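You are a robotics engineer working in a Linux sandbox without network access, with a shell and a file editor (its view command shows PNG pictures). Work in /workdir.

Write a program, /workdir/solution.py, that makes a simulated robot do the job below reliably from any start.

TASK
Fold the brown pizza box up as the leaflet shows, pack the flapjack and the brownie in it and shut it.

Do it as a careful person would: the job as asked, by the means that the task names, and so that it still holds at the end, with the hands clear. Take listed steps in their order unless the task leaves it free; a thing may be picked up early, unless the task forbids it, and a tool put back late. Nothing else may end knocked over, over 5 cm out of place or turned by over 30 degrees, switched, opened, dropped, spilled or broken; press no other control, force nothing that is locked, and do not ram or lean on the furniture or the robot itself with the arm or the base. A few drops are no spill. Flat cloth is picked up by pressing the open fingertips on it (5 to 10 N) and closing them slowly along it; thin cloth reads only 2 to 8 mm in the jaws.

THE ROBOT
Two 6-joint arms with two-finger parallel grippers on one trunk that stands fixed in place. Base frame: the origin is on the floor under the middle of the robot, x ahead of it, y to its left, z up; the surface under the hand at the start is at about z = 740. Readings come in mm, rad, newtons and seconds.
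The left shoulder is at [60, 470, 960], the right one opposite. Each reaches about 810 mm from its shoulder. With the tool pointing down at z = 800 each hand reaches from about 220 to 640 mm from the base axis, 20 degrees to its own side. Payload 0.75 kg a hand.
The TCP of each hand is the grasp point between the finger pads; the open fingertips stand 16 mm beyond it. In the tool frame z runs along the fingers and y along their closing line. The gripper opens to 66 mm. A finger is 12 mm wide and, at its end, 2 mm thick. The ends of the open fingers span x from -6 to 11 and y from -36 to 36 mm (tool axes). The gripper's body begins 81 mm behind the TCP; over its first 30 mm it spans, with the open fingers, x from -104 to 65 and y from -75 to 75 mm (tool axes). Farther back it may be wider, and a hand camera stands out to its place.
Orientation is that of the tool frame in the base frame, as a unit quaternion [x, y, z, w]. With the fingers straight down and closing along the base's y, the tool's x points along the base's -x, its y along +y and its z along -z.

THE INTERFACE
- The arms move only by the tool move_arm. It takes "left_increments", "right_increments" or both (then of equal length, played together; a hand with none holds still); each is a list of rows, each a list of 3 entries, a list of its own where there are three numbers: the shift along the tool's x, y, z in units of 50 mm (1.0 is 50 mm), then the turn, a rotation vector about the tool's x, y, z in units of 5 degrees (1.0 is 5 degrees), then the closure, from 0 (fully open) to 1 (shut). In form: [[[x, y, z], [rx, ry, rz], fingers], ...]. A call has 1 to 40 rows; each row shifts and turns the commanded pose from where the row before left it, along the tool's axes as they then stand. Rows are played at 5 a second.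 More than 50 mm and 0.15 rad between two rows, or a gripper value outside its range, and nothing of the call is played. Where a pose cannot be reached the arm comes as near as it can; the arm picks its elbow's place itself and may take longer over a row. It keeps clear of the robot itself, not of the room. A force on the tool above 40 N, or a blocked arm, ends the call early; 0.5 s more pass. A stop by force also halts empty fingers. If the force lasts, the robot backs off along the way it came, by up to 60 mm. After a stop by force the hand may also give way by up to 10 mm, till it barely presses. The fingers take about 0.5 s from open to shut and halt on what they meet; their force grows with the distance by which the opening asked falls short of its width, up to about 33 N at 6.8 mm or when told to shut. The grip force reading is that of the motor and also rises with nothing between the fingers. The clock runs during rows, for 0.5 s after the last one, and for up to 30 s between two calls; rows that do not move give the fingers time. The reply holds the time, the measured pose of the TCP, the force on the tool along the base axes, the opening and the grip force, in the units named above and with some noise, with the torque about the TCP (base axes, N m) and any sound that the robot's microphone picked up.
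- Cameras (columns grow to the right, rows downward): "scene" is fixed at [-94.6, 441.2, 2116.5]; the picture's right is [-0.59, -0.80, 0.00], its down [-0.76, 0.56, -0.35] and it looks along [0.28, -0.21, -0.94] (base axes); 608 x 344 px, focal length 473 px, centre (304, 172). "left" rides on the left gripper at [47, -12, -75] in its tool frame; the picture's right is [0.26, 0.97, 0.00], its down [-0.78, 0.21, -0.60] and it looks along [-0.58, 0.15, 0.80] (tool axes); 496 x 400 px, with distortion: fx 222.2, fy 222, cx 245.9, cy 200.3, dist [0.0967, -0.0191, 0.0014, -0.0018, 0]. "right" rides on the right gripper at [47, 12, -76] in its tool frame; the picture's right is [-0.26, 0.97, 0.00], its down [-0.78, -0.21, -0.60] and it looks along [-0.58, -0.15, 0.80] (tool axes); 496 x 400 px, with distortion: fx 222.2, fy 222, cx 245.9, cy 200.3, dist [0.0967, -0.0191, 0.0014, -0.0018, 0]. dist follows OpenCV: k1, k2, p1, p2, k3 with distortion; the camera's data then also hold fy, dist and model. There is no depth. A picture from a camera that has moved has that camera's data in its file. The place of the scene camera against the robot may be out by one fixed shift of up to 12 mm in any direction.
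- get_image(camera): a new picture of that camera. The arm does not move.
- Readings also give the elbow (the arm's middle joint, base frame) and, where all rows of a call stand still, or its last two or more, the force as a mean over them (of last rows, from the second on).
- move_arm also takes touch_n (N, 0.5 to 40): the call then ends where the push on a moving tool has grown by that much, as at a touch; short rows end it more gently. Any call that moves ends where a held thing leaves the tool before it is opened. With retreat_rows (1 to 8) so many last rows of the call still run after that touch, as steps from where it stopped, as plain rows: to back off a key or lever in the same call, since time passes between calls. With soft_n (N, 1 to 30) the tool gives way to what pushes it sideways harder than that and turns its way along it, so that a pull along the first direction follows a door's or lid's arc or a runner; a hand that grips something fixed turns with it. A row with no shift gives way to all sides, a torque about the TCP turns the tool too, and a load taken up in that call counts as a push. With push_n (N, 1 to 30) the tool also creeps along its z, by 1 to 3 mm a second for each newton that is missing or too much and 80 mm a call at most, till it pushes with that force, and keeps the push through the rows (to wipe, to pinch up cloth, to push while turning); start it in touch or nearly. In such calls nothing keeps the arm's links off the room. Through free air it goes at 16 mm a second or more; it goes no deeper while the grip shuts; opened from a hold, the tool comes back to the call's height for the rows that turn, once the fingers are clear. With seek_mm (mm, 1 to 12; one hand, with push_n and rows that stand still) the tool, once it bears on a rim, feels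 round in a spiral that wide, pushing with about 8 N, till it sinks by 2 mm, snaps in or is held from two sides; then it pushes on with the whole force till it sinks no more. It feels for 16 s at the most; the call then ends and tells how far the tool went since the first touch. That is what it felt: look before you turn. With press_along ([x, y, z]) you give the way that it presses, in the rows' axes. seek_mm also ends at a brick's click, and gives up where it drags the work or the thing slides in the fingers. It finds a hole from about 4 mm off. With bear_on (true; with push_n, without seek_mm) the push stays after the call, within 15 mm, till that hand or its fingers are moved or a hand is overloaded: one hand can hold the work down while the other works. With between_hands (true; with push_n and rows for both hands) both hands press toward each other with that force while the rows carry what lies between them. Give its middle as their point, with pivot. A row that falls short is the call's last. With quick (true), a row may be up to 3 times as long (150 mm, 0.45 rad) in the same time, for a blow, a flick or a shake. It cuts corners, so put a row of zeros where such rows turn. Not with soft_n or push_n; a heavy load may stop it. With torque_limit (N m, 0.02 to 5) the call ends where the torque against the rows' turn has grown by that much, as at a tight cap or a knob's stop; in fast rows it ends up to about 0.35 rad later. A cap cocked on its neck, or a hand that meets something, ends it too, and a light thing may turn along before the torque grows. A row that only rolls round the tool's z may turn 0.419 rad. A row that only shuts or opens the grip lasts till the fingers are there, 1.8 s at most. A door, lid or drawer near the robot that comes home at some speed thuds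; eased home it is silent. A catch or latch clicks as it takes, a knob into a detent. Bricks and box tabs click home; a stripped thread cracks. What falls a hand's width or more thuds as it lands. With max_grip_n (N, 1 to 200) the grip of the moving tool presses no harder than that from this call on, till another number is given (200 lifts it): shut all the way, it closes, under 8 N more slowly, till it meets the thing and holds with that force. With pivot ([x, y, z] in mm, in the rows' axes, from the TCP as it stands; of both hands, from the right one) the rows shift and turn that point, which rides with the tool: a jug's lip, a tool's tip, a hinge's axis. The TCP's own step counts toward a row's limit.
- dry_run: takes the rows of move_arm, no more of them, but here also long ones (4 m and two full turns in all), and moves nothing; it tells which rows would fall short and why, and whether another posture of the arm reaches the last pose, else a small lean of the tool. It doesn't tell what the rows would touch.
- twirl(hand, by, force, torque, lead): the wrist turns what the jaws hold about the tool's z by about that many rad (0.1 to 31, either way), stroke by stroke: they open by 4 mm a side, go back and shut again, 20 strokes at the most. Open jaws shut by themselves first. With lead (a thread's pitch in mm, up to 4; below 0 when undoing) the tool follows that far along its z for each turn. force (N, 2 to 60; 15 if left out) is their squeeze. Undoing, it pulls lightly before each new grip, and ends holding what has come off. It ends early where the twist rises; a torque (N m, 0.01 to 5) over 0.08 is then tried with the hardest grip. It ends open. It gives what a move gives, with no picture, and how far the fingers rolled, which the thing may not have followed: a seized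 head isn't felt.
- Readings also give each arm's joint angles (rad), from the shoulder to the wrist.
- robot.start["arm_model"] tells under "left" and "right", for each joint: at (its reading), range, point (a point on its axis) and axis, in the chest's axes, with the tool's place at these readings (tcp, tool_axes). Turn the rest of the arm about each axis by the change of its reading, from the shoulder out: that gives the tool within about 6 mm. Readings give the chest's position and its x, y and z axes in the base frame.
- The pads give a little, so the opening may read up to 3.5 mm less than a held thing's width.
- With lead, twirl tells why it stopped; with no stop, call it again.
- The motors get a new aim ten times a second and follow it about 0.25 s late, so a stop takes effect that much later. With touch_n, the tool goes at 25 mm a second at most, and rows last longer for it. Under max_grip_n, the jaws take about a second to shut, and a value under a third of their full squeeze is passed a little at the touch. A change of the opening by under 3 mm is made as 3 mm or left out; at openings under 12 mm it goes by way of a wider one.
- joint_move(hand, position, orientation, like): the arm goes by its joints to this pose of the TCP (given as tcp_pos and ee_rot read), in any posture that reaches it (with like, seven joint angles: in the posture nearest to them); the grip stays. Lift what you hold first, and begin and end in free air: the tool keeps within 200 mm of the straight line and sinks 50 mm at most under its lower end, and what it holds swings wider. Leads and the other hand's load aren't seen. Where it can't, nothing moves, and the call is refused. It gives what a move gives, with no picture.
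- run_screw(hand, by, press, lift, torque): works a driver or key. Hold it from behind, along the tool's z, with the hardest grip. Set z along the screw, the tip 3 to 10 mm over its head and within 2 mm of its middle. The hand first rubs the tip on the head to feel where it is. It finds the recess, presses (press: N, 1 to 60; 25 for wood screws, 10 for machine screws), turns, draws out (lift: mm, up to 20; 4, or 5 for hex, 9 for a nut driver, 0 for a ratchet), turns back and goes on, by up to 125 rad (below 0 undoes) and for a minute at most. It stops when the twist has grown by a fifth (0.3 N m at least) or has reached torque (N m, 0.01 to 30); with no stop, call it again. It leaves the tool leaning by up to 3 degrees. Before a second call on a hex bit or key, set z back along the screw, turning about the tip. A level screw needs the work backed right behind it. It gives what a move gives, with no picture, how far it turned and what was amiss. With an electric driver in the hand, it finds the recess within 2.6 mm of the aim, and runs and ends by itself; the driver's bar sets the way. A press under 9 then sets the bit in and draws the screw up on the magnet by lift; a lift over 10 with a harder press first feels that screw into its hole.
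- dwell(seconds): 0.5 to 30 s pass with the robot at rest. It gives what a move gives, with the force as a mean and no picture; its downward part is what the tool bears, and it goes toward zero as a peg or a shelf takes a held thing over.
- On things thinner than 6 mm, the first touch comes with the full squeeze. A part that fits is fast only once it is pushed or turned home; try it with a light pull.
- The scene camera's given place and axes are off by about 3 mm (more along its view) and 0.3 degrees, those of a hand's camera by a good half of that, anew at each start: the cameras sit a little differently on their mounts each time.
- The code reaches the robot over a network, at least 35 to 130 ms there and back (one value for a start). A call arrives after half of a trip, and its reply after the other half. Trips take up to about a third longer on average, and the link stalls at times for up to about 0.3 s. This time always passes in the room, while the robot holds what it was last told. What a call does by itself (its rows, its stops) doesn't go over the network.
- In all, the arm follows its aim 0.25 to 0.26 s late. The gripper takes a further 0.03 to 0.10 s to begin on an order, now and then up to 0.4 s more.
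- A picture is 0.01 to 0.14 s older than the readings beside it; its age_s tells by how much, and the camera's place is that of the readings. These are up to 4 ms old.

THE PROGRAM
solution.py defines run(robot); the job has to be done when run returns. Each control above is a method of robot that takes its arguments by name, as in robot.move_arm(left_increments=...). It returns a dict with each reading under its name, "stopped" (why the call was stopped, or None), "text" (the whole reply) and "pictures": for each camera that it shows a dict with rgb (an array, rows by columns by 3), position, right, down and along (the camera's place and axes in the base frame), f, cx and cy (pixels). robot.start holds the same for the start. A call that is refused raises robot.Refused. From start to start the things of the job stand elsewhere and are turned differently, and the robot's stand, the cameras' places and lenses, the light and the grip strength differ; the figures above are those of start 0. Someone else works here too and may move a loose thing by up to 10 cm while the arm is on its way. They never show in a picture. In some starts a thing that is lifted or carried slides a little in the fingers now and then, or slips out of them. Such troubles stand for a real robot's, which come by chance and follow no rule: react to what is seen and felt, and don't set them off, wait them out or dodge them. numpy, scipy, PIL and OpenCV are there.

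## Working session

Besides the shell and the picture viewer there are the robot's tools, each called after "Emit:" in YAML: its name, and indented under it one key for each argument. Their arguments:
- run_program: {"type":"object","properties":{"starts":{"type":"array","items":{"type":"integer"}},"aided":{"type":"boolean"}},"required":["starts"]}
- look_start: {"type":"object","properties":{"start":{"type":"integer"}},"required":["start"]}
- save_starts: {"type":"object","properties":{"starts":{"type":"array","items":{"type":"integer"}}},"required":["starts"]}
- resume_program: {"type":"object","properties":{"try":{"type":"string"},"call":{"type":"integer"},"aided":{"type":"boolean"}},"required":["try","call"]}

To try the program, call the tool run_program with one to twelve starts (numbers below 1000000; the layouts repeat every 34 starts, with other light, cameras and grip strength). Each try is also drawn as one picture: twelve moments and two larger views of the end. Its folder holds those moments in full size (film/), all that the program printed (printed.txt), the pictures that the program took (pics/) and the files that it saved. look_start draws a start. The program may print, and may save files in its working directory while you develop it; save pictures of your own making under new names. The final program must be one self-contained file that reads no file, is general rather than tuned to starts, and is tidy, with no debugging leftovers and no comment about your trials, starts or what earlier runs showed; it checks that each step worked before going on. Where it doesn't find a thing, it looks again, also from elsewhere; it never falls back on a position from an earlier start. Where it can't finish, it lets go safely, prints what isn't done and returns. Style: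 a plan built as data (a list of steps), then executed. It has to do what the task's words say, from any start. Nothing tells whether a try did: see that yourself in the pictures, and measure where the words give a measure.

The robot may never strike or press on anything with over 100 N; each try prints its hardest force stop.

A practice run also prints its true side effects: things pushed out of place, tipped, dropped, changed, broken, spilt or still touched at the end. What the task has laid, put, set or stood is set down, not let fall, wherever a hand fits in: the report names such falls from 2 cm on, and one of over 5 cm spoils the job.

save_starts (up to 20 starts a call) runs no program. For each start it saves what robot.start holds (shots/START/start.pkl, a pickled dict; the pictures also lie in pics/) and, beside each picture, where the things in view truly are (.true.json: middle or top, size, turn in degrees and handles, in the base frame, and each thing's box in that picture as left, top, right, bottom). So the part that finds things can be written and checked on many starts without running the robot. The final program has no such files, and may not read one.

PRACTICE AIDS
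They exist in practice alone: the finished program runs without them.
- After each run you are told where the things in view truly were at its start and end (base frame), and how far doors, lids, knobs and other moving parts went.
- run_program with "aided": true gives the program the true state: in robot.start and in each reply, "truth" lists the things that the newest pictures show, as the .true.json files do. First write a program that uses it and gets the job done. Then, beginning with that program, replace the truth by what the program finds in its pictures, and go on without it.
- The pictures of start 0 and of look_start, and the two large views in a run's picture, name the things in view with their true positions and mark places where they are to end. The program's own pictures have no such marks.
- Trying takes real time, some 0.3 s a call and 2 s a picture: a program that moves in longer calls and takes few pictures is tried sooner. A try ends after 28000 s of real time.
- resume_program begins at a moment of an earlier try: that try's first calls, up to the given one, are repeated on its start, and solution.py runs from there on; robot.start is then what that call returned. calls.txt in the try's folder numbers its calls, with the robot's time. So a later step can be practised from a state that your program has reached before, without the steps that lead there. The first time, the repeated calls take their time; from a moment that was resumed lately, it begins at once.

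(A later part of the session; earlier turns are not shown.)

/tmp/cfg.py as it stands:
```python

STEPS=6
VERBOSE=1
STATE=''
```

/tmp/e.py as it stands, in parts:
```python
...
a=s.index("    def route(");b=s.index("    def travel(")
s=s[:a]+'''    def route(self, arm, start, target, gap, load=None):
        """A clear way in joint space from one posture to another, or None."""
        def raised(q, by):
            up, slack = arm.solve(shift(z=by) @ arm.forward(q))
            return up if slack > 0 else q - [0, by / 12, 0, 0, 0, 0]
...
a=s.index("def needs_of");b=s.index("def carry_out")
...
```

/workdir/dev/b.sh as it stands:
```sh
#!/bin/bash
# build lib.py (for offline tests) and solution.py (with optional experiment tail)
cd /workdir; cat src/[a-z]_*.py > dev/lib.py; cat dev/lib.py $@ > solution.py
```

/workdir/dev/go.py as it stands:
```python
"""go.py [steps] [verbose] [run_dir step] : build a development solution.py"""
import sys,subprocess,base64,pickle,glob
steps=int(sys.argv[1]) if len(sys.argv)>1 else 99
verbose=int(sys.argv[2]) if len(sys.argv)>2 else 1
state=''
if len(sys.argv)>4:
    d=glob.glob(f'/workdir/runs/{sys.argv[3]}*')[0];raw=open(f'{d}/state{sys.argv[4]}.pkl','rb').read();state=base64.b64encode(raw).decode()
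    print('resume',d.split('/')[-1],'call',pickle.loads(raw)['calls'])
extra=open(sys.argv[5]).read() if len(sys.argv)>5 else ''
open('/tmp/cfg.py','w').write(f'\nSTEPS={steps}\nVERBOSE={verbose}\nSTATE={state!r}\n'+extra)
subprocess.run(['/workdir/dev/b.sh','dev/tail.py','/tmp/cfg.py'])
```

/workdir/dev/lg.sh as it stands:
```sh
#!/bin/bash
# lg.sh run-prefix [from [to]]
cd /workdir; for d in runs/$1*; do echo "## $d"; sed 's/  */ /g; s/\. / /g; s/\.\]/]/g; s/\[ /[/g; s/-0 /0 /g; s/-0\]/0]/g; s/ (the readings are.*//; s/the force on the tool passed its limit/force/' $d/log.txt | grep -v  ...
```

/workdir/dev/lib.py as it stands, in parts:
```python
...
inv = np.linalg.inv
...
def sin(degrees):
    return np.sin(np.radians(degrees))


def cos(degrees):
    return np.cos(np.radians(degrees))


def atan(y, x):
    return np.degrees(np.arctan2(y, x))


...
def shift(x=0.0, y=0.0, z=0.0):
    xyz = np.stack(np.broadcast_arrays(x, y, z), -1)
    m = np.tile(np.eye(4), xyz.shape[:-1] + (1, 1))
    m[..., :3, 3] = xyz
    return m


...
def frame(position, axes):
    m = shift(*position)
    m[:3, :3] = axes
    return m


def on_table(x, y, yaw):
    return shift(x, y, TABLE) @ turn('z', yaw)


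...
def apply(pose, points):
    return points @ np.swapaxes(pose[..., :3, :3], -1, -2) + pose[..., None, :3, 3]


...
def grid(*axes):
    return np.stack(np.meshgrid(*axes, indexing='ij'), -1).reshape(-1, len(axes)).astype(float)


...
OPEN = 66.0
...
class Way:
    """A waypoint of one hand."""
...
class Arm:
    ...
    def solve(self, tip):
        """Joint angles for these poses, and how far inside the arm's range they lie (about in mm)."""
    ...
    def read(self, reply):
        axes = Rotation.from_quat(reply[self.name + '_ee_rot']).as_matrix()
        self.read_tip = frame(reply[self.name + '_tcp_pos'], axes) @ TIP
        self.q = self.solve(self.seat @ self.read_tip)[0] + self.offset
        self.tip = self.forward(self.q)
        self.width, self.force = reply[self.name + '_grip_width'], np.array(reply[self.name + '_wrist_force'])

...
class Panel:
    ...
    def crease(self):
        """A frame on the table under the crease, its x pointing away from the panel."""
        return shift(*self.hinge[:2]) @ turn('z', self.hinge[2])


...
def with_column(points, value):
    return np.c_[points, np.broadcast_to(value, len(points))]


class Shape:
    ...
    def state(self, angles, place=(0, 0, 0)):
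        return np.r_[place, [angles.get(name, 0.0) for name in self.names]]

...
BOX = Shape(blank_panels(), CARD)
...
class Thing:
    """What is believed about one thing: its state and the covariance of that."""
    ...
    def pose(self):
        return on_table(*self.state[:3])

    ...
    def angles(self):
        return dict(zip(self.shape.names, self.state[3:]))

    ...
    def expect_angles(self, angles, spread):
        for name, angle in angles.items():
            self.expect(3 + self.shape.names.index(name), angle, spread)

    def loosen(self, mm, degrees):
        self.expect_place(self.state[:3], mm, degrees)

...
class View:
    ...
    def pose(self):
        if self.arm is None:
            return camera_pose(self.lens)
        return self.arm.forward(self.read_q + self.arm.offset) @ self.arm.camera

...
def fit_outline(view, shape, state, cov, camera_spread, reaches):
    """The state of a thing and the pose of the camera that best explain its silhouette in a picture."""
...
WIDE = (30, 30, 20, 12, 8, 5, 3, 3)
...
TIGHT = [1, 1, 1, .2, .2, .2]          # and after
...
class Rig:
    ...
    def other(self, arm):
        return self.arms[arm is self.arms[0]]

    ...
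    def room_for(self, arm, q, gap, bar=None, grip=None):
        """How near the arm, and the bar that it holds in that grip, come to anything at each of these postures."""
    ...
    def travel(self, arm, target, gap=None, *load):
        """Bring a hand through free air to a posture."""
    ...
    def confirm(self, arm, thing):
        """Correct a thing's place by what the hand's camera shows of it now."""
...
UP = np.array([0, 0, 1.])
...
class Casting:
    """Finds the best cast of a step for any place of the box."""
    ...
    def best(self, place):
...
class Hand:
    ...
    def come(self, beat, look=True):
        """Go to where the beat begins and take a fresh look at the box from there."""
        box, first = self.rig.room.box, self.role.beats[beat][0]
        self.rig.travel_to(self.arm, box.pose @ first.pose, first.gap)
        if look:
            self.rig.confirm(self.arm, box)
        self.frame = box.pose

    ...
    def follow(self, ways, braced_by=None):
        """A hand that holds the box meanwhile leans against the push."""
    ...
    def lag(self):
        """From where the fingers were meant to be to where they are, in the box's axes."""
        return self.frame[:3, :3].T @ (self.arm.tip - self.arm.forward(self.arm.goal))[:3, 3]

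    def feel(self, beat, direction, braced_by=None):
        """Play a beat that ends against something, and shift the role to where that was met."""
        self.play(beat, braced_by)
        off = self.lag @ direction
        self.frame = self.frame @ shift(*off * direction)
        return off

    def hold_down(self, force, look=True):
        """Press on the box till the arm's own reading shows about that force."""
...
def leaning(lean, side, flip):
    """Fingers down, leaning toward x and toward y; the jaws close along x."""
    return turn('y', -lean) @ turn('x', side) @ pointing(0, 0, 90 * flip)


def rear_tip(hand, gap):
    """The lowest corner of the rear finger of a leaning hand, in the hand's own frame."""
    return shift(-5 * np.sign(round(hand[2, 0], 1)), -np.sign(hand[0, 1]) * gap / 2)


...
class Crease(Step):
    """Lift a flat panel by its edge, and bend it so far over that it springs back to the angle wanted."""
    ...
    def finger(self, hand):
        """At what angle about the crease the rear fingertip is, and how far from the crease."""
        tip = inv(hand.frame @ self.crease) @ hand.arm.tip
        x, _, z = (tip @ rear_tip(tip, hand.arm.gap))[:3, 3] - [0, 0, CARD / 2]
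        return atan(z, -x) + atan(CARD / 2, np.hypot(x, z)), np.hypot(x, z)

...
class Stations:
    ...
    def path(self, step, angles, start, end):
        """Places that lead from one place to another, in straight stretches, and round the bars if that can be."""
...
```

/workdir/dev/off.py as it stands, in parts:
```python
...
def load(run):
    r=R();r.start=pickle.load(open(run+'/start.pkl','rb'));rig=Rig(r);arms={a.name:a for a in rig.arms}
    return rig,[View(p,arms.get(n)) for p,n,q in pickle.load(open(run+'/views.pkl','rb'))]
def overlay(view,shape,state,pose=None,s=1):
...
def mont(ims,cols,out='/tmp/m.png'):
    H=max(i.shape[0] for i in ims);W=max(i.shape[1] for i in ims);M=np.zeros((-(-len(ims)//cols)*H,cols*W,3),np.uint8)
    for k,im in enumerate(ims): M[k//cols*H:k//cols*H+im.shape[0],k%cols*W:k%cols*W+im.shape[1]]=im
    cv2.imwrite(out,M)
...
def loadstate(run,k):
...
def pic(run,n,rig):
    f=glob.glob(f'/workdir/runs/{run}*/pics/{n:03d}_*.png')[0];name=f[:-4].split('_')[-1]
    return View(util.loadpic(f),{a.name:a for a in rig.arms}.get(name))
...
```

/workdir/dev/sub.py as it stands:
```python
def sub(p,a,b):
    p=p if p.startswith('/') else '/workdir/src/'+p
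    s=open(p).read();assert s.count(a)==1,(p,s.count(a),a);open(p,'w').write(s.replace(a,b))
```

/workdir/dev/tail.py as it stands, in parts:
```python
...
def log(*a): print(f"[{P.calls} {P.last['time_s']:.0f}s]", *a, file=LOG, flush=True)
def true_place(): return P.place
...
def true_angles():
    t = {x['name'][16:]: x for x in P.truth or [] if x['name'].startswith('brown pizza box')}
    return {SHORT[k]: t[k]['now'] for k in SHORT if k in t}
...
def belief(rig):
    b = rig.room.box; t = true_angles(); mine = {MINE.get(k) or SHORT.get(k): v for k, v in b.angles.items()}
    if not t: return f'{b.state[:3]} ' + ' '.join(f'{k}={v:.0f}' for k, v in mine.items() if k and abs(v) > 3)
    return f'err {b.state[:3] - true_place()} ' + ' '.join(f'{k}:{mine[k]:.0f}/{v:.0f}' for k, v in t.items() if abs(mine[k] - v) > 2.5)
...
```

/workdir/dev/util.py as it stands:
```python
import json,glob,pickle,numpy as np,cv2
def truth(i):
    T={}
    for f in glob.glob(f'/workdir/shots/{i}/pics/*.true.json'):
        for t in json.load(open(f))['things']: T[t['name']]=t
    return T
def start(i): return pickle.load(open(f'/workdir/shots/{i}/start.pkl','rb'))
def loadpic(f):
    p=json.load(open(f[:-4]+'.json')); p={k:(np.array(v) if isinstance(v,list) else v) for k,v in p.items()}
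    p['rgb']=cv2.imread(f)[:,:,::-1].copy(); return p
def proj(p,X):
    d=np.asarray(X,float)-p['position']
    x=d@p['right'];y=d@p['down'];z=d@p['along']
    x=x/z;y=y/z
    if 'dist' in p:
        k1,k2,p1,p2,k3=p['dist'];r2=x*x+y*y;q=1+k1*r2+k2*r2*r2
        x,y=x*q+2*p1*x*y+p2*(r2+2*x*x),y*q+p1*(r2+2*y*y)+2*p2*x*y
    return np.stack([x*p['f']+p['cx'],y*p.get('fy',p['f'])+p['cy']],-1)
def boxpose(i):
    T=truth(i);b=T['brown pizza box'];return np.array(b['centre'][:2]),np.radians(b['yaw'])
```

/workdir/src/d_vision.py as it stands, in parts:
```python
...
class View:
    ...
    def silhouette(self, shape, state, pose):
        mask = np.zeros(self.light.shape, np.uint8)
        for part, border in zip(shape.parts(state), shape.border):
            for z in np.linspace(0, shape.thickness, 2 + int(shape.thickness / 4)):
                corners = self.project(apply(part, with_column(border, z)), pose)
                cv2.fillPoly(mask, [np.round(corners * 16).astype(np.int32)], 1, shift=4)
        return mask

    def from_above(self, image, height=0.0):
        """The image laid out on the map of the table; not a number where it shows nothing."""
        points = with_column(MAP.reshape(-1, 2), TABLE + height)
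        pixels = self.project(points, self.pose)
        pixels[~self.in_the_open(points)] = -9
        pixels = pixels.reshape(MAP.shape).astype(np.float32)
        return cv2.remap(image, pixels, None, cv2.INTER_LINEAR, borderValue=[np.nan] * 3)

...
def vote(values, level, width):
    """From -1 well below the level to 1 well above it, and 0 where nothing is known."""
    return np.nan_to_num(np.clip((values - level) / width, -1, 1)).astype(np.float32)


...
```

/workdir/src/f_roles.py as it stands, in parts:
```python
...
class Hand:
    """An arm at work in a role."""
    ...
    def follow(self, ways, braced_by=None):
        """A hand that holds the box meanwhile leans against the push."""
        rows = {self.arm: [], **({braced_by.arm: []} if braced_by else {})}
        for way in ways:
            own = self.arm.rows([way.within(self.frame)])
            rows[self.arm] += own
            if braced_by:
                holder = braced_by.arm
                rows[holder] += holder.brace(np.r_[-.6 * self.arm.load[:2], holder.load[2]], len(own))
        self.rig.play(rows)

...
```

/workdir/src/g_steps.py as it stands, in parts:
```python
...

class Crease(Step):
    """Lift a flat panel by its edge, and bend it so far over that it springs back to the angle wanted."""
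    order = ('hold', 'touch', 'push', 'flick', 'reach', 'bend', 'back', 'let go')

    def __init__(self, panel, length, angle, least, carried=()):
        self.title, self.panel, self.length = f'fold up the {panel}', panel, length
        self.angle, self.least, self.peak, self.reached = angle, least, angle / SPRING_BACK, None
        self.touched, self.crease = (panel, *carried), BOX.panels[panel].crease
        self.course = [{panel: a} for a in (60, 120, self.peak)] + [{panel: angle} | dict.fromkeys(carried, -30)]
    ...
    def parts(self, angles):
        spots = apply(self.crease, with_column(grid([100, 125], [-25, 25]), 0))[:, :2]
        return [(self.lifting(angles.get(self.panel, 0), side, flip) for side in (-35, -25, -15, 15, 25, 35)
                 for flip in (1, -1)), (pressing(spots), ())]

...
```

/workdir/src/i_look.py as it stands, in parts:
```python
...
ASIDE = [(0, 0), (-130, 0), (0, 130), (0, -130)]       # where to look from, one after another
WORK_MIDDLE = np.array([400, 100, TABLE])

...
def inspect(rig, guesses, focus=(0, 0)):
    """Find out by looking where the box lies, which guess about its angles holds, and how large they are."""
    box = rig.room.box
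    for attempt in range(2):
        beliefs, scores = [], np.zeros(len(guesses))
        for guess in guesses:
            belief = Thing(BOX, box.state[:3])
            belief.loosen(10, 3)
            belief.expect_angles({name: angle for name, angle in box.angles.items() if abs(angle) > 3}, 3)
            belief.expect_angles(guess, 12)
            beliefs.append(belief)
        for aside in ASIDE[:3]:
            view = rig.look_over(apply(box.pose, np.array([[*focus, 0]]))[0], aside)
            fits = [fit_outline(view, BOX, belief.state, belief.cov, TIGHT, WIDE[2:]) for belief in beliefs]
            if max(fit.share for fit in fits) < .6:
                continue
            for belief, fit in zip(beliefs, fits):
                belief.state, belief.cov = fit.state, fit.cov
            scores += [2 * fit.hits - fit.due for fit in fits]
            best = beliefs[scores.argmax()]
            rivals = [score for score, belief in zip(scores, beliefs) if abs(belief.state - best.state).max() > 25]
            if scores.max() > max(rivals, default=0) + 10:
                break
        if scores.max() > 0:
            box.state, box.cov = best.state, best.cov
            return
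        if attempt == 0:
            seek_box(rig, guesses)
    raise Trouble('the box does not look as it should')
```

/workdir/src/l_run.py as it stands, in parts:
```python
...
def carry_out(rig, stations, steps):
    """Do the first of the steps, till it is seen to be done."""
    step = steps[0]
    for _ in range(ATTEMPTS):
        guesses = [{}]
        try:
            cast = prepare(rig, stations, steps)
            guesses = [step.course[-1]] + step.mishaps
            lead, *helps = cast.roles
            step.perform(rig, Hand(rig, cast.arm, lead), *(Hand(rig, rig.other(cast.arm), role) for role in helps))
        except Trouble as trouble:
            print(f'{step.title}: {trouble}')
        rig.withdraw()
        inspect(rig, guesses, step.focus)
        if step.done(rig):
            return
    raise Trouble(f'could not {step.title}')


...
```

```bash
cd /workdir && dev/lg.sh 050_start12 41 70; cat > /tmp/a.py <<'E'
from off import *
for run in ('050_start12','050_start24'):
  rig,plan=loadstate(run,0)
  for pl in ([342,-27,2],[337,-29,-1]) if '12' in run else ([457,78,14],):
    c=Casting(rig,plan[0],rig.room.box.angles).best(np.array(pl,float))
    r=c.roles[0];w=r.beats['push'][-1];print(c.arm.name,w.pose.round(2)[:3], c.arm.solve(on_table(*pl)@w.pose)[0]); w=c.roles[1].beats['hold'][-1];print(w.pose.round(2)[:3])
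  print([a.offset for a in rig.arms])
E
./py /tmp/a.py; grep -n "def flick" -A32 dev/ops0.py
```

```text
## runs/050_start12
[91 263s] r touch lag[2 -1 0] F[-4 -4 10] w66 y=-32
[92 265s] r push lag[-2 -2 1] F[14 -2 -1] w66 
[93 267s] r flick lag[-55 8 -31] F[2 3 -2] w66 x=335 yaw=-5
[93 267s] finger [155 21] F[3 3 -2] 
[93 267s] TROUBLE in perform: the finger slipped off the edge 
[100 289s] inspect err [-6 1 0] | 
[100 289s] cast right spare 13 at [329 -31 -5]
[102 295s] l confirm err [-5 2 1] 
[103 298s] l hold lag[-2 3 2] F[-2 0 20] w0 
[105 301s] held F[2 -5 24] load[0 0 -26] 
[107 305s] r confirm err [-7 2 0] 
[108 308s] r touch lag[0 2 0] F[-6 -7 12] w65 
[109 310s] r push lag[-3 1 0] F[15 2 0] w66 
[110 312s] r flick lag[-56 10 -27] F[1 2 -2] w66 RS=8 x=329 yaw=-8
[110 312s] finger [147 23] F[2 2 -2] 
[110 312s] TROUBLE in perform: the finger slipped off the edge 
[117 333s] inspect err [-6 0 0] | y=-30
FAILED Traceback (most recent call last):
 File "solution.py", line 2209, in run
 carry_out(rig, stations, plan); plan.pop(0)
 ~~~~~~~~~^^^^^^^^^^^^^^^^^^^^^
 File "solution.py", line 2091, in carry_out
 raise Trouble(f'could not {step.title}')
<run_path>.Trouble: could not fold up the right wall

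[118 333s] end 
right [[  0.1   1.   -0.1 112. ]
 [  0.8  -0.    0.6   4.1]
 [  0.6  -0.2  -0.8   8. ]] [ 37.4  55.6  66.5  43.8  51.7 102.2]
[[ -0.   -1.   -0.  -38.5]
 [ -1.    0.   -0.3  25. ]
 [  0.3   0.   -1.    3. ]]
right [[  0.1   1.   -0.1 112. ]
 [  0.8  -0.    0.6   4.1]
 [  0.6  -0.2  -0.8   8. ]] [ 37.4  52.8  72.3  45.8  47.8 101.7]
[[ -0.   -1.   -0.  -38.5]
 [ -1.    0.   -0.3  25. ]
 [  0.3   0.   -1.    3. ]]
[array([ 0.8, -0.2, -0.1, -1.2,  3.6, -1.8]), array([-0. ,  0.3,  0.2,  0.8,  1.1,  1.7])]
left [[  0.1  -1.   -0.1 112. ]
 [ -0.8   0.   -0.6  -4.1]
 [  0.6   0.2  -0.8   8. ]] [ -25.4   60.6   56.3  -41.4   53.  -109.6]
[[  0.8   0.    0.5 -38.5]
 [  0.   -1.    0.  -25. ]
 [  0.5   0.   -0.8   3. ]]
[array([-0.7,  0.2, -0.3,  1.1, -1. , -2.7]), array([-1. , -0.2, -0. ,  2.4,  0.7, -2.4])]
89:    def flick(s,a,Q,A,ld,r,N,top,n=6,z0=-1.5):
90-        g=s.g
91-        g.go(a,Q(-r-14,a.goal[2,3]-740),Q(-r-12,20));g.go(a,Q(-r-9,4),mm=12);g.go(a,Q(-r-9,z0))
92-        g.go(a,Q(-r,z0),mm=3);g.go(a,Q(-r,0),Q(-r,0),load=ld(0,N));s.show('push',a);rad=-s.at(a)[0]
93-        rows=[]
94-        for t in np.linspace(0,top,n+1)[1:]: rows+=a.rows([A(t,rad)],load=ld(t,N,min(4,t/3)+1.5))
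95-        g.play({a:rows});s.show('flick',a);p=s.at(a)
96-        return np.degrees(np.arctan2(p[2],-p[0])),np.hypot(p[2],p[0])
97-    def front(s,a,side,flip):
98-        g=s.g;O=leaning(10,side,flip);Q,A,ld=s.setup(hinge(0,-152,90),O,flip);r=59.5
99-        g.jump(a,Q(-r-12,90));a.grip=0
100-        th,rad=s.flick(a,Q,A,ld,r,18,45,8)
101-        g.go(a,A(th,r+25),load=[0,0,0]);s.show('off',a)
102-        Q,A,ld=s.setup(hinge(0,-91.5,90),O,flip)
103-        g.go(a,Q(-140,60),Q(-140,20),Q(-135,3));g.go(a,Q(-112,1),mm=6);s.show('under',a)
104-        g.go(a,A(10,108),A(25,102),A(45,100),load=ld(45,0,2),mm=10);s.show('45',a)
105-        g.go(a,A(60,100),A(75,100),load=ld(75,0,2));s.show('75',a)
106-        g.go(a,A(95,100),load=ld(90,0,2));g.take(s.robot.dwell(seconds=3));s.show('95',a);s.look('scene','left','right')
107-        g.go(a,A(70,100),A(45,105),A(42,150),Q(-150,140),load=[0,0,0]);s.show('free',a)
108-    def over(s,a,H,O,flip,top,rr=48,wait=7):
109-        g=s.g;Q,A,ld=s.setup(H,O,flip)
110-        g.jump(a,Q(-45,100));a.grip=0;g.go(a,A(45,rr+5))
111-        g.go(a,*[A(t,rr) for t in np.arange(58,135,8)],A(135,rr),mm=10,load=ld(135,0,4));s.show('135',a)
112-        g.go(a,A(142,rr),A(top,rr),load=ld(top,0,10));s.show('top',a);f=10
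113-        for k in range(4):
114-            p=s.at(a);th=np.degrees(np.arctan2(p[2],-p[0]))
115-            if th>top-1.5: break
116-            f+=4;g.go(a,a.goal,load=ld(top,0,f));s.show(f'more th{th:.0f} f{f}',a)
117-        g.take(s.robot.dwell(seconds=wait));s.show('held',a)
118-        g.go(a,*[A(t,rr) for t in np.arange(top,70,-10)],load=[0,0,0]);s.show('back',a)
119-        g.go(a,Q(s.at(a)[0]-8,90));s.show('free',a)
120-    def roll(s,a,side,flip,rho=20):
121-        g=s.g;s.F=F=s.B@hinge(0,-91.5,90)
```

```bash
cd /workdir && cat > /tmp/e1.py <<'E'
class Done(Exception): pass
def RS():
    return true_angles()['RS']
def perform(self, rig, hand, holder):
    global VERBOSE
    VERBOSE = 0
    holder.hold_down(26)
    arm, box, edge = hand.arm, rig.room.box, self.length
    hand.come('touch')
    F = box.pose @ self.crease
    for lean in (9, 2, 20, 35, 50):
      for side in (-35, -20, -8, 0, 8, 20, 35):
        for flip in (1, -1):
            H = leaning(lean, side, flip)
            def at(x, z, **more): return Way(shift(x, 0, z) @ H @ inv(rear_tip(H, OPEN)), OPEN, **more)
            if min(arm.solve(F @ at(x, z).pose)[1] for x, z in ((-80, 40), (-40, 0), (-20, 0))) < 2: continue
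            q = arm.solve(F @ at(-edge - 11, 40).pose)[0]
            if rig.room_for(arm, q[None], OPEN)[0] < 10: continue
            try:
                rig.travel(arm, q, OPEN)
                rig.confirm(arm, box); hand.frame = F = box.pose @ self.crease
                hand.follow([at(-edge - 11, 12), at(-edge - 11, 0, load=(0, 0, -6), pace=4, rest=1)])
                hand.frame = hand.frame @ shift(z=hand.lag[2]); z0 = hand.lag[2]
                hand.follow([at(-edge - 9, 0, load=(0, 0, -2)), at(-edge, 0, load=(0, 0, -2), pace=3), at(-edge, 0, load=(9, 0, 0)), at(-edge, 0, load=(17, 0, 0), rest=1)], holder)
                off = hand.lag.copy(); hand.frame = hand.frame @ shift(x=off[0])
                def tipnow():
                    tip = inv(hand.frame) @ arm.tip
                    return (tip @ rear_tip(tip, OPEN))[:3, 3] + [edge, 0, 0]
                out = [f'{tipnow()[2]:.1f}/{RS():.1f}']
                for N in (17, 17, 12, 9, 7, 5, 4):
                    hand.follow([at(-edge + .3, 6, load=(N, 0, 2))], holder)
                    p = tipnow(); out.append(f'N{N}({(hand.frame[:3, :3].T @ arm.force)[0]:.0f}) {p[2]:.1f}/{RS():.1f}')
                    if p[0] > 5 or RS() < .5: break
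                log(f'lean {lean} side {side} flip {flip} z0 {z0:.1f} off {off}', ' '.join(out))
                hand.follow([at(-edge - 11, 10), at(-edge - 11, 40)], holder)
            except Trouble as t:
                log(f'lean {lean} side {side} flip {flip}', t)
                hand.follow([Way(inv(hand.frame) @ shift(z=40) @ arm.tip)])
    raise Done
Crease.perform = perform
E
python3 dev/go.py 1 1 050_start12 0 /tmp/e1.py
```

```text
resume 050_start12 call 31
```

Emit:
resume_program:
  try: "050_start12"
  call: 31
  aided: true

```text
start 12: the program ran to its end; ended at 385 s after 172 calls; force stops 0; side effects: bake box is still touched; picture: runs/051_start12/film.png
truly, at the start (base frame, mm): brown pizza box middle [330.0, 9.0, 741.0], turned 0.0 degrees; flapjack middle [257.0, -355.0, 748.0], turned -143.0 degrees; brown pizza box inside top [330.0, 11.0, 743.0], turned 0.0 degrees; brownie middle [443.0, -264.0, 748.0], turned -76.0 degrees; brown pizza box back wall middle [329.0, 129.0, 741.0], turned to -0.0 degrees (shut 90.0, open 0.0); brown pizza box right side middle [445.0, 10.0, 741.0], turned to -0.0 degrees (shut 90.0, open 0.0); brown pizza box right back ear middle [444.0, 127.0, 741.0], turned to 0.0 degrees (shut 90.0, open 0.0); brown pizza box left side middle [214.0, 9.0, 741.0], turned to 0.0 degrees (shut 90.0, open 0.0); brown pizza box left back ear middle [214.0, 126.0, 741.0], turned to 0.0 degrees (shut 90.0, open 0.0); brown pizza box front wall middle [330.0, -111.0, 741.0], turned to -0.0 degrees (shut 90.0, open 0.0); brown pizza box lid middle [329.0, 244.0, 741.0], turned to 0.0 degrees (shut 90.0, open 0.0); brown pizza box right front ear middle [445.0, -108.0, 741.0], turned to -0.0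 degrees (shut 90.0, open 0.0); brown pizza box wall top middle [330.0, -143.0, 741.0], turned to -0.0 degrees (shut 90.0, open 0.0); brown pizza box right lid wing middle [433.0, 248.0, 741.0], turned to 0.0 degrees (shut 90.0, open 0.0); brown pizza box left front ear middle [215.0, -109.0, 741.0], turned to -0.0 degrees (shut 90.0, open 0.0); brown pizza box left lid wing middle [224.0, 248.0, 741.0], turned to 0.0 degrees (shut 90.0, open 0.0)
truly, at the end (base frame, mm): brown pizza box middle [340.0, -28.0, 741.0], turned -1.0 degrees; flapjack middle [257.0, -355.0, 748.0], turned -143.0 degrees; brown pizza box inside top [340.0, -26.0, 743.0], turned -1.0 degrees; brownie middle [624.0, -398.0, 748.0], turned -60.0 degrees; brown pizza box right side middle [455.0, -31.0, 742.0], turned to 0.1 degrees (shut 90.0, open 0.0); brown pizza box left side middle [225.0, -26.0, 742.0], turned to 0.0 degrees (shut 90.0, open 0.0); brown pizza box back wall middle [343.0, 92.0, 741.0], turned to 0.0 degrees (shut 90.0, open 0.0); brown pizza box left back ear middle [228.0, 92.0, 742.0], turned to 0.0 degrees (shut 90.0, open 0.0); brown pizza box right front ear middle [453.0, -148.0, 742.0], turned to 0.0 degrees (shut 90.0, open 0.0); brown pizza box right back ear middle [458.0, 87.0, 742.0], turned to 0.0 degrees (shut 90.0, open 0.0); brown pizza box front wall middle [338.0, -148.0, 742.0], turned to 0.1 degrees (shut 90.0, open 0.0); brown pizza box left front ear middle [223.0, -143.0, 742.0], turned to 0.0 degrees (shut 90.0, open 0.0); brown pizza box wall top middle [337.0, -180.0, 742.0], turned to -0.0 degrees (shut 90.0, open 0.0); brown pizza box lid middle [345.0, 207.0, 742.0], turned to -0.0 degrees (shut 90.0, open 0.0); brown pizza box left lid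 wing middle [241.0, 213.0, 742.0], turned to 0.0 degrees (shut 90.0, open 0.0); brown pizza box inner wall middle [336.0, -212.0, 742.0], turned to -0.0 degrees (shut 90.0, open 0.0)
truly, parts that move: brown pizza box back wall turns from 90 (shut) to 0 (open) degrees: -0 at the start, -0 to -0 on the way, 0 at the end; brown pizza box right side turns from 90 (shut) to 0 (open) degrees: -0 at the start, -0 to 11.2 on the way, 0.1 at the end; brown pizza box right back ear turns from 90 (shut) to 0 (open) degrees: 0 at the start, 0 to 0 on the way, 0 at the end; brown pizza box left side turns from 90 (shut) to 0 (open) degrees: 0 at the start, 0 to 0 on the way, 0 at the end; brown pizza box left back ear turns from 90 (shut) to 0 (open) degrees: 0 at the start, 0 to 0 on the way, 0 at the end; brown pizza box front wall turns from 90 (shut) to 0 (open) degrees: -0 at the start, -0 to 0.1 on the way, 0.1 at the end; brown pizza box lid turns from 90 (shut) to 0 (open) degrees: 0 at the start, 0 to 0 on the way, -0 at the end; brown pizza box right front ear turns from 90 (shut) to 0 (open) degrees: -0 at the start, -0 to -0 on the way, 0 at the end
```

```bash
cd /workdir && W=220 dev/lg.sh 051 8 70
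```

```text
## runs/051_start12
[45 142s] l confirm err [-5 0 0] 
[46 145s] l take lag[-1 1 -1] F[-4 7 22] w66 x=331 y=6
[48 148s] l leave lag[1 3 -1] F[1 -1 -1] w66 x=349 y=-27 yaw=2
[48 148s] slid to [340 -30 1] 
[52 159s] inspect err [-7 1 0] | 
[52 159s] cast right spare 16 at [342 -27 2]
[69 190s] lean 9 side -35 flip 1 z0 -1.7 off [3 -1 0] 0.6/0.0 N17(-16) 8.4/8.1 N17(-18) 8.4/8.1 N12(-8) 8.6/8.3 N9(-7) 8.8/8.5 N7(-2) 9.6/0.1
[81 208s] lean 9 side -35 flip -1 z0 -0.1 off [3 1 1] 0.9/0.0 N17(-16) 6.0/5.3 N17(-17) 6.1/5.4 N12(-15) 9.7/9.0 N9(-12) 9.7/9.1 N7(-8) 9.8/9.2 N5(-4) 10.5/9.3 N4(0) 11.0/-0.0
[93 225s] lean 9 side -20 flip 1 z0 -1.3 off [4 1 0] 0.3/-0.0 N17(-18) 8.7/8.5 N17(-19) 8.8/8.6 N12(-15) 8.5/8.4 N9(-10) 8.8/8.5 N7(-8) 9.0/8.7 N5(-6) 9.1/8.8 N4(-4) 9.3/8.9
[105 241s] lean 9 side -20 flip -1 z0 -0.2 off [3 -1 2] 2.6/2.2 N17(-16) 10.3/10.1 N17(-17) 10.4/10.2 N12(-12) 11.2/10.8 N9(-13) 11.4/11.1 N7(-9) 11.6/11.2 N5(-7) 11.7/11.2 N4(-1) 13.4/0.0
[116 257s] lean 2 side -35 flip 1 z0 -1.7 off [3 -1 1] 0.7/0.0 N17(-19) 10.2/9.5 N17(-18) 10.2/9.6 N12(-13) 10.2/9.6 N9(-9) 10.2/9.7 N7(-9) 10.3/9.7 N5(-2) 11.2/-0.0
[129 277s] lean 2 side -35 flip -1 z0 0.1 off [2 0 0] 0.5/-0.0 N17(-16) 3.8/3.0 N17(-17) 3.8/3.0 N12(-13) 4.9/4.2 N9(-12) 5.5/4.8 N7(-8) 6.0/5.6 N5(-4) 6.2/5.8 N4(-4) 6.4/5.9
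[141 296s] lean 2 side -20 flip 1 z0 -1.4 off [3 1 0] 0.3/0.5 N17(-17) 6.9/7.1 N17(-17) 7.0/7.2 N12(-12) 7.2/7.4 N9(-10) 7.4/7.7 N7(-7) 7.6/7.9 N5(-5) 7.8/8.1 N4(-3) 7.9/8.1
[153 312s] lean 2 side -20 flip -1 z0 -0.5 off [2 0 1] 0.7/0.1 N17(-18) 5.9/5.4 N17(-16) 6.1/5.6 N12(-13) 7.3/6.8 N9(-11) 7.4/7.0 N7(-8) 7.6/7.2 N5(-9) 7.7/7.3 N4(-7) 7.9/7.5
[166 333s] lean 2 side -8 flip 1 z0 -1.2 off [2 0 0] -0.1/0.1 N17(-15) 4.8/4.7 N17(-18) 5.4/5.5 N12(-9) 6.7/6.9 N9(-10) 6.6/6.7 N7(-9) 6.0/6.3 N5(-5) 6.1/6.3 N4(-7) 5.2/5.6
[178 349s] lean 2 side -8 flip -1 z0 -1.2 off [2 -3 1] 1.3/0.6 N17(-17) 7.7/7.2 N17(-16) 8.0/7.4 N12(-12) 8.5/7.9 N9(-11) 8.5/7.9 N7(-10) 8.6/8.0 N5(-8) 8.6/8.1 N4(-6) 8.6/8.1
[189 365s] lean 20 side -35 flip 1 z0 -1.2 off [3 -2 0] 0.3/-0.0 N17(-18) 9.1/8.6 N17(-19) 9.4/9.0 N12(-13) 9.6/9.4 N9(-9) 10.6/10.1 N7(-8) 10.6/10.2 N5(1) 11.5/0.0
[201 383s] lean 20 side -35 flip -1 z0 0.5 off [2 0 0] 0.6/-0.0 N17(-17) 7.2/6.7 N17(-18) 7.4/6.9 N12(-15) 7.5/7.2 N9(-10) 7.7/7.3 N7(-9) 7.7/7.4 N5(-6) 8.0/7.6 N4(-5) 8.2/7.8
FAILED Traceback (most recent call last):
 File "solution.py", line 2209, in run
 carry_out(rig, stations, plan); plan.pop(0)
 ~~~~~~~~~^^^^^^^^^^^^^^^^^^^^^
 File "solution.py", line 2084, in carry_out
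 step.perform(rig, Hand(rig, cast.arm, lead), *(Hand(rig, rig.other(cast.arm), role) for role in helps))
 ~~~~~~~~~~~~^^^^^^^^^^^^^^^^^^^^^^^^^^^^^^^^^^^^^^^^^^^^^^^^^^^^^^^^^^^^^^^^^^^^^^^^^^^^^^^^^^^^^^^^^^^
 File "solution.py", line 2256, in perform
 raise Done
<run_path>.Done

[203 384s] end x=340 yaw=-1
```

```bash
cd /workdir && cat > /tmp/e1.py <<'E'
class Done(Exception): pass
def RS():
    return true_angles()['RS']
def perform(self, rig, hand, holder):
    global VERBOSE
    VERBOSE = 0
    holder.hold_down(26)
    arm, box, edge = hand.arm, rig.room.box, self.length
    def show(tag):
        a, r = self.finger(hand); C = (hand.frame @ self.crease)
        f = C[:3, :3].T @ arm.force; N = -(f[0] * cos(a) - f[2] * sin(a)); T = -(f[0] * sin(a) + f[2] * cos(a))
        tip = inv(C) @ arm.tip
        log(f'{tag} finger {a:.1f} r {r:.1f} y {(tip @ rear_tip(tip, OPEN))[1, 3]:.1f} RS {RS():.1f} N {N:.1f} T {T:.1f} L {f[1]:.1f} lean {atan(tip[0, 2], -tip[2, 2]):.1f} box', true_place(), 'hold', C[:3, :3].T @ holder.arm.force)
    for n in (1, 1, 2, 0):
        hand.come('touch')
        hand.feel('touch', UP)
        hand.feel('push', self.crease[:3, 0], holder); show('push')
        if n:
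            hand.follow(hand.role.beats['flick'][:n], holder); show(f'quick{n}')
            hand.follow([replace(hand.role.beats['flick'][n - 1], load=(0, 0, 0)), hand.role.beats['touch'][1], hand.role.beats['touch'][0]], holder); show('off')
        else:
            for w in hand.role.beats['flick']:
                hand.follow([w], holder); show('step')
                if self.finger(hand)[1] < 45: break
    raise Done
Crease.perform = perform
E
python3 dev/go.py 1 1 050_start12 0 /tmp/e1.py
```

```text
resume 050_start12 call 31
```

Emit:
resume_program:
  try: "050_start12"
  call: 31
  aided: true

```text
start 12: the program ran to its end; ended at 207 s after 52 calls; force stops 0; side effects: bake box is still touched; picture: runs/052_start12/film.png
truly, at the start (base frame, mm): brown pizza box middle [330.0, 9.0, 741.0], turned 0.0 degrees; flapjack middle [257.0, -355.0, 748.0], turned -143.0 degrees; brown pizza box inside top [330.0, 11.0, 743.0], turned 0.0 degrees; brownie middle [443.0, -264.0, 748.0], turned -76.0 degrees; brown pizza box back wall middle [329.0, 129.0, 741.0], turned to -0.0 degrees (shut 90.0, open 0.0); brown pizza box right side middle [445.0, 10.0, 741.0], turned to -0.0 degrees (shut 90.0, open 0.0); brown pizza box right back ear middle [444.0, 127.0, 741.0], turned to 0.0 degrees (shut 90.0, open 0.0); brown pizza box left side middle [214.0, 9.0, 741.0], turned to 0.0 degrees (shut 90.0, open 0.0); brown pizza box left back ear middle [214.0, 126.0, 741.0], turned to 0.0 degrees (shut 90.0, open 0.0); brown pizza box front wall middle [330.0, -111.0, 741.0], turned to -0.0 degrees (shut 90.0, open 0.0); brown pizza box lid middle [329.0, 244.0, 741.0], turned to 0.0 degrees (shut 90.0, open 0.0); brown pizza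 box right front ear middle [445.0, -108.0, 741.0], turned to -0.0 degrees (shut 90.0, open 0.0); brown pizza box wall top middle [330.0, -143.0, 741.0], turned to -0.0 degrees (shut 90.0, open 0.0); brown pizza box right lid wing middle [433.0, 248.0, 741.0], turned to 0.0 degrees (shut 90.0, open 0.0); brown pizza box left front ear middle [215.0, -109.0, 741.0], turned to -0.0 degrees (shut 90.0, open 0.0); brown pizza box left lid wing middle [224.0, 248.0, 741.0], turned to 0.0 degrees (shut 90.0, open 0.0)
truly, at the end (base frame, mm): brown pizza box middle [339.0, -32.0, 741.0], turned -3.0 degrees; flapjack middle [257.0, -355.0, 748.0], turned -143.0 degrees; brown pizza box inside top [339.0, -30.0, 743.0], turned -3.0 degrees; brownie middle [625.0, -397.0, 748.0], turned -60.0 degrees; brown pizza box right side middle [454.0, -38.0, 742.0], turned to 0.0 degrees (shut 90.0, open 0.0); brown pizza box back wall middle [345.0, 88.0, 741.0], turned to 0.0 degrees (shut 90.0, open 0.0); brown pizza box left side middle [224.0, -26.0, 742.0], turned to 0.0 degrees (shut 90.0, open 0.0); brown pizza box left back ear middle [230.0, 91.0, 742.0], turned to 0.1 degrees (shut 90.0, open 0.0); brown pizza box right back ear middle [460.0, 80.0, 742.0], turned to 0.0 degrees (shut 90.0, open 0.0); brown pizza box front wall middle [333.0, -152.0, 742.0], turned to 0.1 degrees (shut 90.0, open 0.0); brown pizza box right front ear middle [448.0, -155.0, 742.0], turned to 0.0 degrees (shut 90.0, open 0.0); brown pizza box left front ear middle [218.0, -144.0, 742.0], turned to 0.0 degrees (shut 90.0, open 0.0); brown pizza box wall top middle [331.0, -184.0, 742.0], turned to -0.0 degrees (shut 90.0, open 0.0); brown pizza box lid middle [351.0, 203.0, 742.0], turned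 to -0.0 degrees (shut 90.0, open 0.0); brown pizza box inner wall middle [329.0, -215.0, 742.0], turned to -0.0 degrees (shut 90.0, open 0.0); brown pizza box left lid wing middle [247.0, 212.0, 742.0], turned to 0.0 degrees (shut 90.0, open 0.0)
truly, parts that move: brown pizza box back wall turns from 90 (shut) to 0 (open) degrees: -0 at the start, -0 to -0 on the way, 0 at the end; brown pizza box right side turns from 90 (shut) to 0 (open) degrees: -0 at the start, -0 to 14.5 on the way, 0 at the end; brown pizza box right back ear turns from 90 (shut) to 0 (open) degrees: 0 at the start, 0 to 0.1 on the way, 0 at the end; brown pizza box left side turns from 90 (shut) to 0 (open) degrees: 0 at the start, 0 to 0 on the way, 0 at the end; brown pizza box left back ear turns from 90 (shut) to 0 (open) degrees: 0 at the start, 0 to 0.1 on the way, 0.1 at the end; brown pizza box front wall turns from 90 (shut) to 0 (open) degrees: -0 at the start, -0 to 0.2 on the way, 0.1 at the end; brown pizza box lid turns from 90 (shut) to 0 (open) degrees: 0 at the start, 0 to 0 on the way, -0 at the end; brown pizza box right front ear turns from 90 (shut) to 0 (open) degrees: -0 at the start, -0 to -0 on the way, 0 at the end
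```

```bash
cd /workdir && W=220 dev/lg.sh 052 13 40 | grep -v '^ '
```

```text
## runs/052_start12
[52 159s] cast right spare 16 at [342 -26 2]
[59 178s] push finger 0.2 r 57.7 y -1.3 RS 0.1 N 17.6 T 1.6 L -1.9 lean 9.6 box [349 -28 1] hold [12 -5 22]
[60 178s] quick1 finger 6.8 r 57.5 y -0.7 RS 6.8 N 17.1 T 4.7 L -0.7 lean 9.3 box [348 -28 1] hold [12 -5 23]
[61 180s] off finger 51.2 r 114.4 y 1.3 RS 0.3 N -0.8 T 0.9 L 1.1 lean 8.7 box [348 -29 1] hold [2 -5 23]
[65 186s] push finger 0.0 r 57.8 y -2.2 RS 0.2 N 12.9 T 0.3 L 1.8 lean 9.4 box [348 -29 1] hold [11 -5 22]
[66 187s] quick1 finger 5.6 r 56.8 y -1.1 RS 5.7 N 18.5 T 4.4 L -0.5 lean 9.1 box [347 -29 1] hold [10 -2 20]
[67 189s] off finger 51.9 r 115.3 y -1.2 RS 0.5 N -0.6 T 0.5 L 0.0 lean 8.8 box [347 -29 1] hold [-1 1 18]
[71 194s] push finger 0.3 r 57.8 y 0.7 RS 0.4 N 14.0 T -1.5 L 3.0 lean 9.2 box [347 -29 1] hold [10 -5 22]
[72 195s] quick2 finger 10.3 r 55.7 y 3.9 RS 10.2 N 16.6 T 6.0 L 0.3 lean 9.1 box [345 -30 0] hold [10 -1 18]
[73 197s] off finger 53.6 r 115.1 y 1.3 RS 0.1 N -0.4 T 1.0 L -1.1 lean 8.5 box [345 -30 0] hold [0 0 18]
[77 203s] push finger 0.3 r 57.8 y -0.6 RS 0.1 N 17.6 T -0.8 L -2.6 lean 9.6 box [345 -30 0] hold [10 -2 20]
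[78 204s] step finger 4.2 r 54.9 y 2.5 RS 3.8 N 17.6 T 3.4 L -1.4 lean 9.4 box [342 -31 -1] hold [10 0 19]
[79 204s] step finger 9.4 r 54.8 y 2.9 RS 8.5 N 16.6 T 5.0 L -1.1 lean 9.3 box [342 -31 -1] hold [11 -3 20]
[80 205s] step finger 13.0 r 53.3 y 4.5 RS 11.7 N 16.7 T 6.2 L -0.4 lean 9.5 box [340 -32 -2] hold [10 0 19]
[81 206s] step finger 17.7 r 51.1 y 6.8 RS 14.5 N 18.1 T 6.6 L -0.2 lean 9.7 box [338 -32 -3] hold [11 0 20]
[82 207s] step finger 159.5 r 13.4 y -25.6 RS 0.0 N -2.3 T -1.3 L -1.9 lean 16.6 box [339 -32 -3] hold [9 -2 19]
FAILED Traceback (most recent call last):
<run_path>.Done

[83 207s] end x=339 y=-32 yaw=-3
```

```bash
cd /workdir && ls runs/050_start24/pics | wc -l; grep -n "get_image" runs/050_start24/calls.txt | awk 'NR>26 && NR<60' | cut -c1-70 | tr '\n' ';'; ls runs/050_start24/pics | tail -30 | tr '\n' ' '
```

```text
104
117:117 352.0 s get_image;123:123 367.5 s get_image;126:126 377.4 s get_image;129:129 384.5 s get_image;138:138 419.1 s get_image;141:141 426.3 s get_image;144:144 435.3 s get_image;150:150 446.8 s get_image;159:159 480.6 s get_image;162:162 487.6 s get_image;165:165 496.7 s get_image;170:170 506.3 s get_image;177:177 526.4 s get_image;180:180 533.3 s get_image;183:183 542.5 s get_image;189:189 553.0 s get_image;196:196 573.4 s get_image;199:199 580.3 s get_image;202:202 589.6 s get_image;205:205 597.0 s get_image;212:212 616.8 s get_image;215:215 624.2 s get_image;217:217 627.7 s get_image;192_right.json 192_right.png 195_right.json 195_right.png 199_left.json 199_left.png 204_right.json 204_right.png 212_right.json 212_right.png 215_right.json 215_right.png 218_left.json 218_left.png 225_right.json 225_right.png 232_right.json 232_right.png 236_right.json 236_right.png 239_left.json 239_left.png 242_right.json 242_right.png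 250_right.json 250_right.png 253_right.json 253_right.png 255_scene.json 255_scene.png 
```

```bash
cd /workdir && ls runs/050_start24/pics/*.png | sed 's/.*\///; s/.png//' | tr '\n' ' '; cat > /tmp/a.py <<'E'
from off import *
import os
rig,plan=loadstate('050_start24',3)
fs=sorted(glob.glob('runs/050_start24/pics/*.png'))
ns=[int(os.path.basename(f)[:3]) for f in fs][-15:-13]
print(ns)
box=rig.room.box;ims=[]
for n in ns:
    v=pic('050_start24',n,rig);print(apply(inv(box.pose),v.pose[None,:3,3]))
    for a in (80,0):
        b=Thing(BOX,(402,-31,10));b.loosen(10,3);b.expect_angles({k:x for k,x in box.angles.items() if abs(x)>3},3);b.expect_angles({'left front ear':a},12)
        f=fit_outline(v,BOX,b.state,b.cov,TIGHT,WIDE[2:]);print(a,f.hits,f.due,f.state[3+BOX.names.index('left front ear')])
        ims.append(overlay(v,BOX,f.state,f.camera))
mont(ims,2)
E
./py /tmp/a.py
```

```text
000_left 000_right 000_scene 004_scene 006_left 009_left 011_left 015_left 018_left 020_left 024_right 027_right 029_right 032_right 036_right 039_right 047_right 058_right 062_left 070_left 074_right 081_left 100_left 104_left 111_left 114_left 121_right 138_left 141_left 145_left 152_right 155_left 158_right 169_right 172_right 176_left 182_right 192_right 195_right 199_left 204_right 212_right 215_right 218_left 225_right 232_right 236_right 239_left 242_right 250_right 253_right 255_scene [192, 195]
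[[ -3.   -0.1 341.3]]
80 141 149 80.0
0 141 149 0.0
[[-140.2   23.4  383.9]]
80 237 241 80.0
0 257 262 -0.484450237023027
```

View /tmp/m.png

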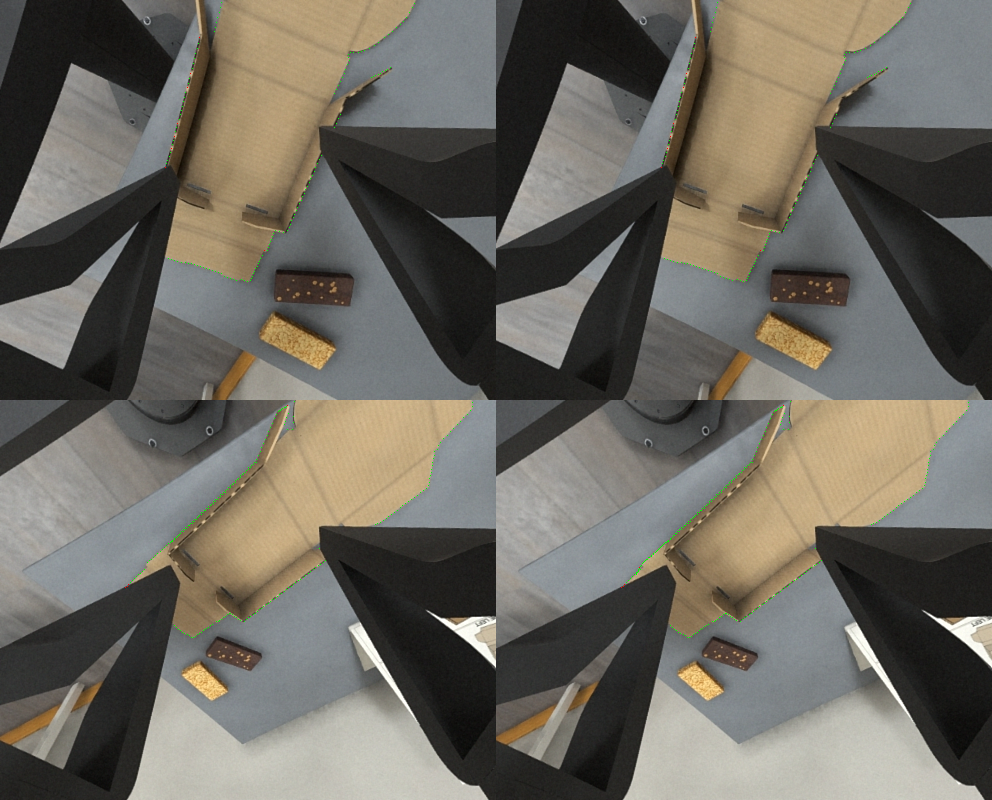

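```bash
cd /workdir && cat > /tmp/p.py <<'E'
from sub import sub
sub('g_steps.py', "grid([100, 125], [-25, 25])", "grid([100, 125, 145], [0])") if False else None
import glob
f='f_roles.py' if 'class Crease' in open('src/f_roles.py').read() else 'g_steps.py'
sub(f, "spots = apply(self.crease, with_column(grid([100, 125], [-25, 25]), 0))[:, :2]", "spots = apply(self.crease, grid([90, 115, 140], [0], [0]))[:, :2]")
sub(f, "holder.hold_down(26)", "holder.hold_down(31)")
sub('f_roles.py', "np.r_[-.6 * self.arm.load[:2]", "np.r_[-.7 * self.arm.load[:2]")
sub('d_vision.py', '''        return mask

''', '''        return mask

    def agreement(self, shape, states, pose):
        """For each state of a thing, the brown pixels that it covers less the grey ones."""
        masks, lit = np.array([self.silhouette(shape, state, pose) for state in states]), self.light > self.dark
        level = (np.median(self.brown[lit & masks.any(0)]) + np.percentile(self.brown[lit], 15)) / 2
        return (masks * lit * vote(self.brown, level, .03)).sum((1, 2))

''')
sub('i_look.py', '''        beliefs, scores = [], np.zeros(len(guesses))
''', '''        beliefs, scores, seen = [], np.zeros(len(guesses)), False
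        scores[0] = CLEAR_LEAD / 2
''')
sub('i_look.py', '''            scores += [2 * fit.hits - fit.due for fit in fits]
            best = beliefs[scores.argmax()]
            rivals = [score for score, belief in zip(scores, beliefs) if abs(belief.state - best.state).max() > 25]
            if scores.max() > max(rivals, default=0) + 10:
                break
        if scores.max() > 0:
''', '''            surest = max(fits, key=lambda fit: fit.share)
            scores += view.agreement(BOX, [np.r_[surest.state[:3], fit.state[3:]] for fit in fits], surest.camera)
            best, seen = beliefs[scores.argmax()], True
            rivals = [score for score, belief in zip(scores, beliefs) if abs(belief.state - best.state).max() > 25]
            if scores.max() > max(rivals, default=0) + CLEAR_LEAD:
                break
        if seen:
''')
sub('i_look.py', '''WORK_MIDDLE =''', '''CLEAR_LEAD = 120                       # pixels by which one guess has to beat the others
WORK_MIDDLE =''')
sub('i_look.py', '''    """Find out by looking where the box lies, which guess about its angles holds, and how large they are."""''',
 '''    """Find out by looking where the box lies, which guess about its angles holds, and how large they are.

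    Where the pictures do not tell the guesses apart, the first is taken.
    """''')
sub('l_run.py', '''            guesses = [step.course[-1]] + step.mishaps
            lead, *helps = cast.roles
            step.perform(rig, Hand(rig, cast.arm, lead), *(Hand(rig, rig.other(cast.arm), role) for role in helps))
''', '''            guesses += step.mishaps + step.course[-1:]
            lead, *helps = cast.roles
            step.perform(rig, Hand(rig, cast.arm, lead), *(Hand(rig, rig.other(cast.arm), role) for role in helps))
            guesses.reverse()
''')
E
./py /tmp/p.py; cat dev/sub.py; python3 dev/go.py 8 1
```

```text
def sub(p,a,b):
    p=p if p.startswith('/') else '/workdir/src/'+p
    s=open(p).read();assert s.count(a)==1,(p,s.count(a),a);open(p,'w').write(s.replace(a,b))
```

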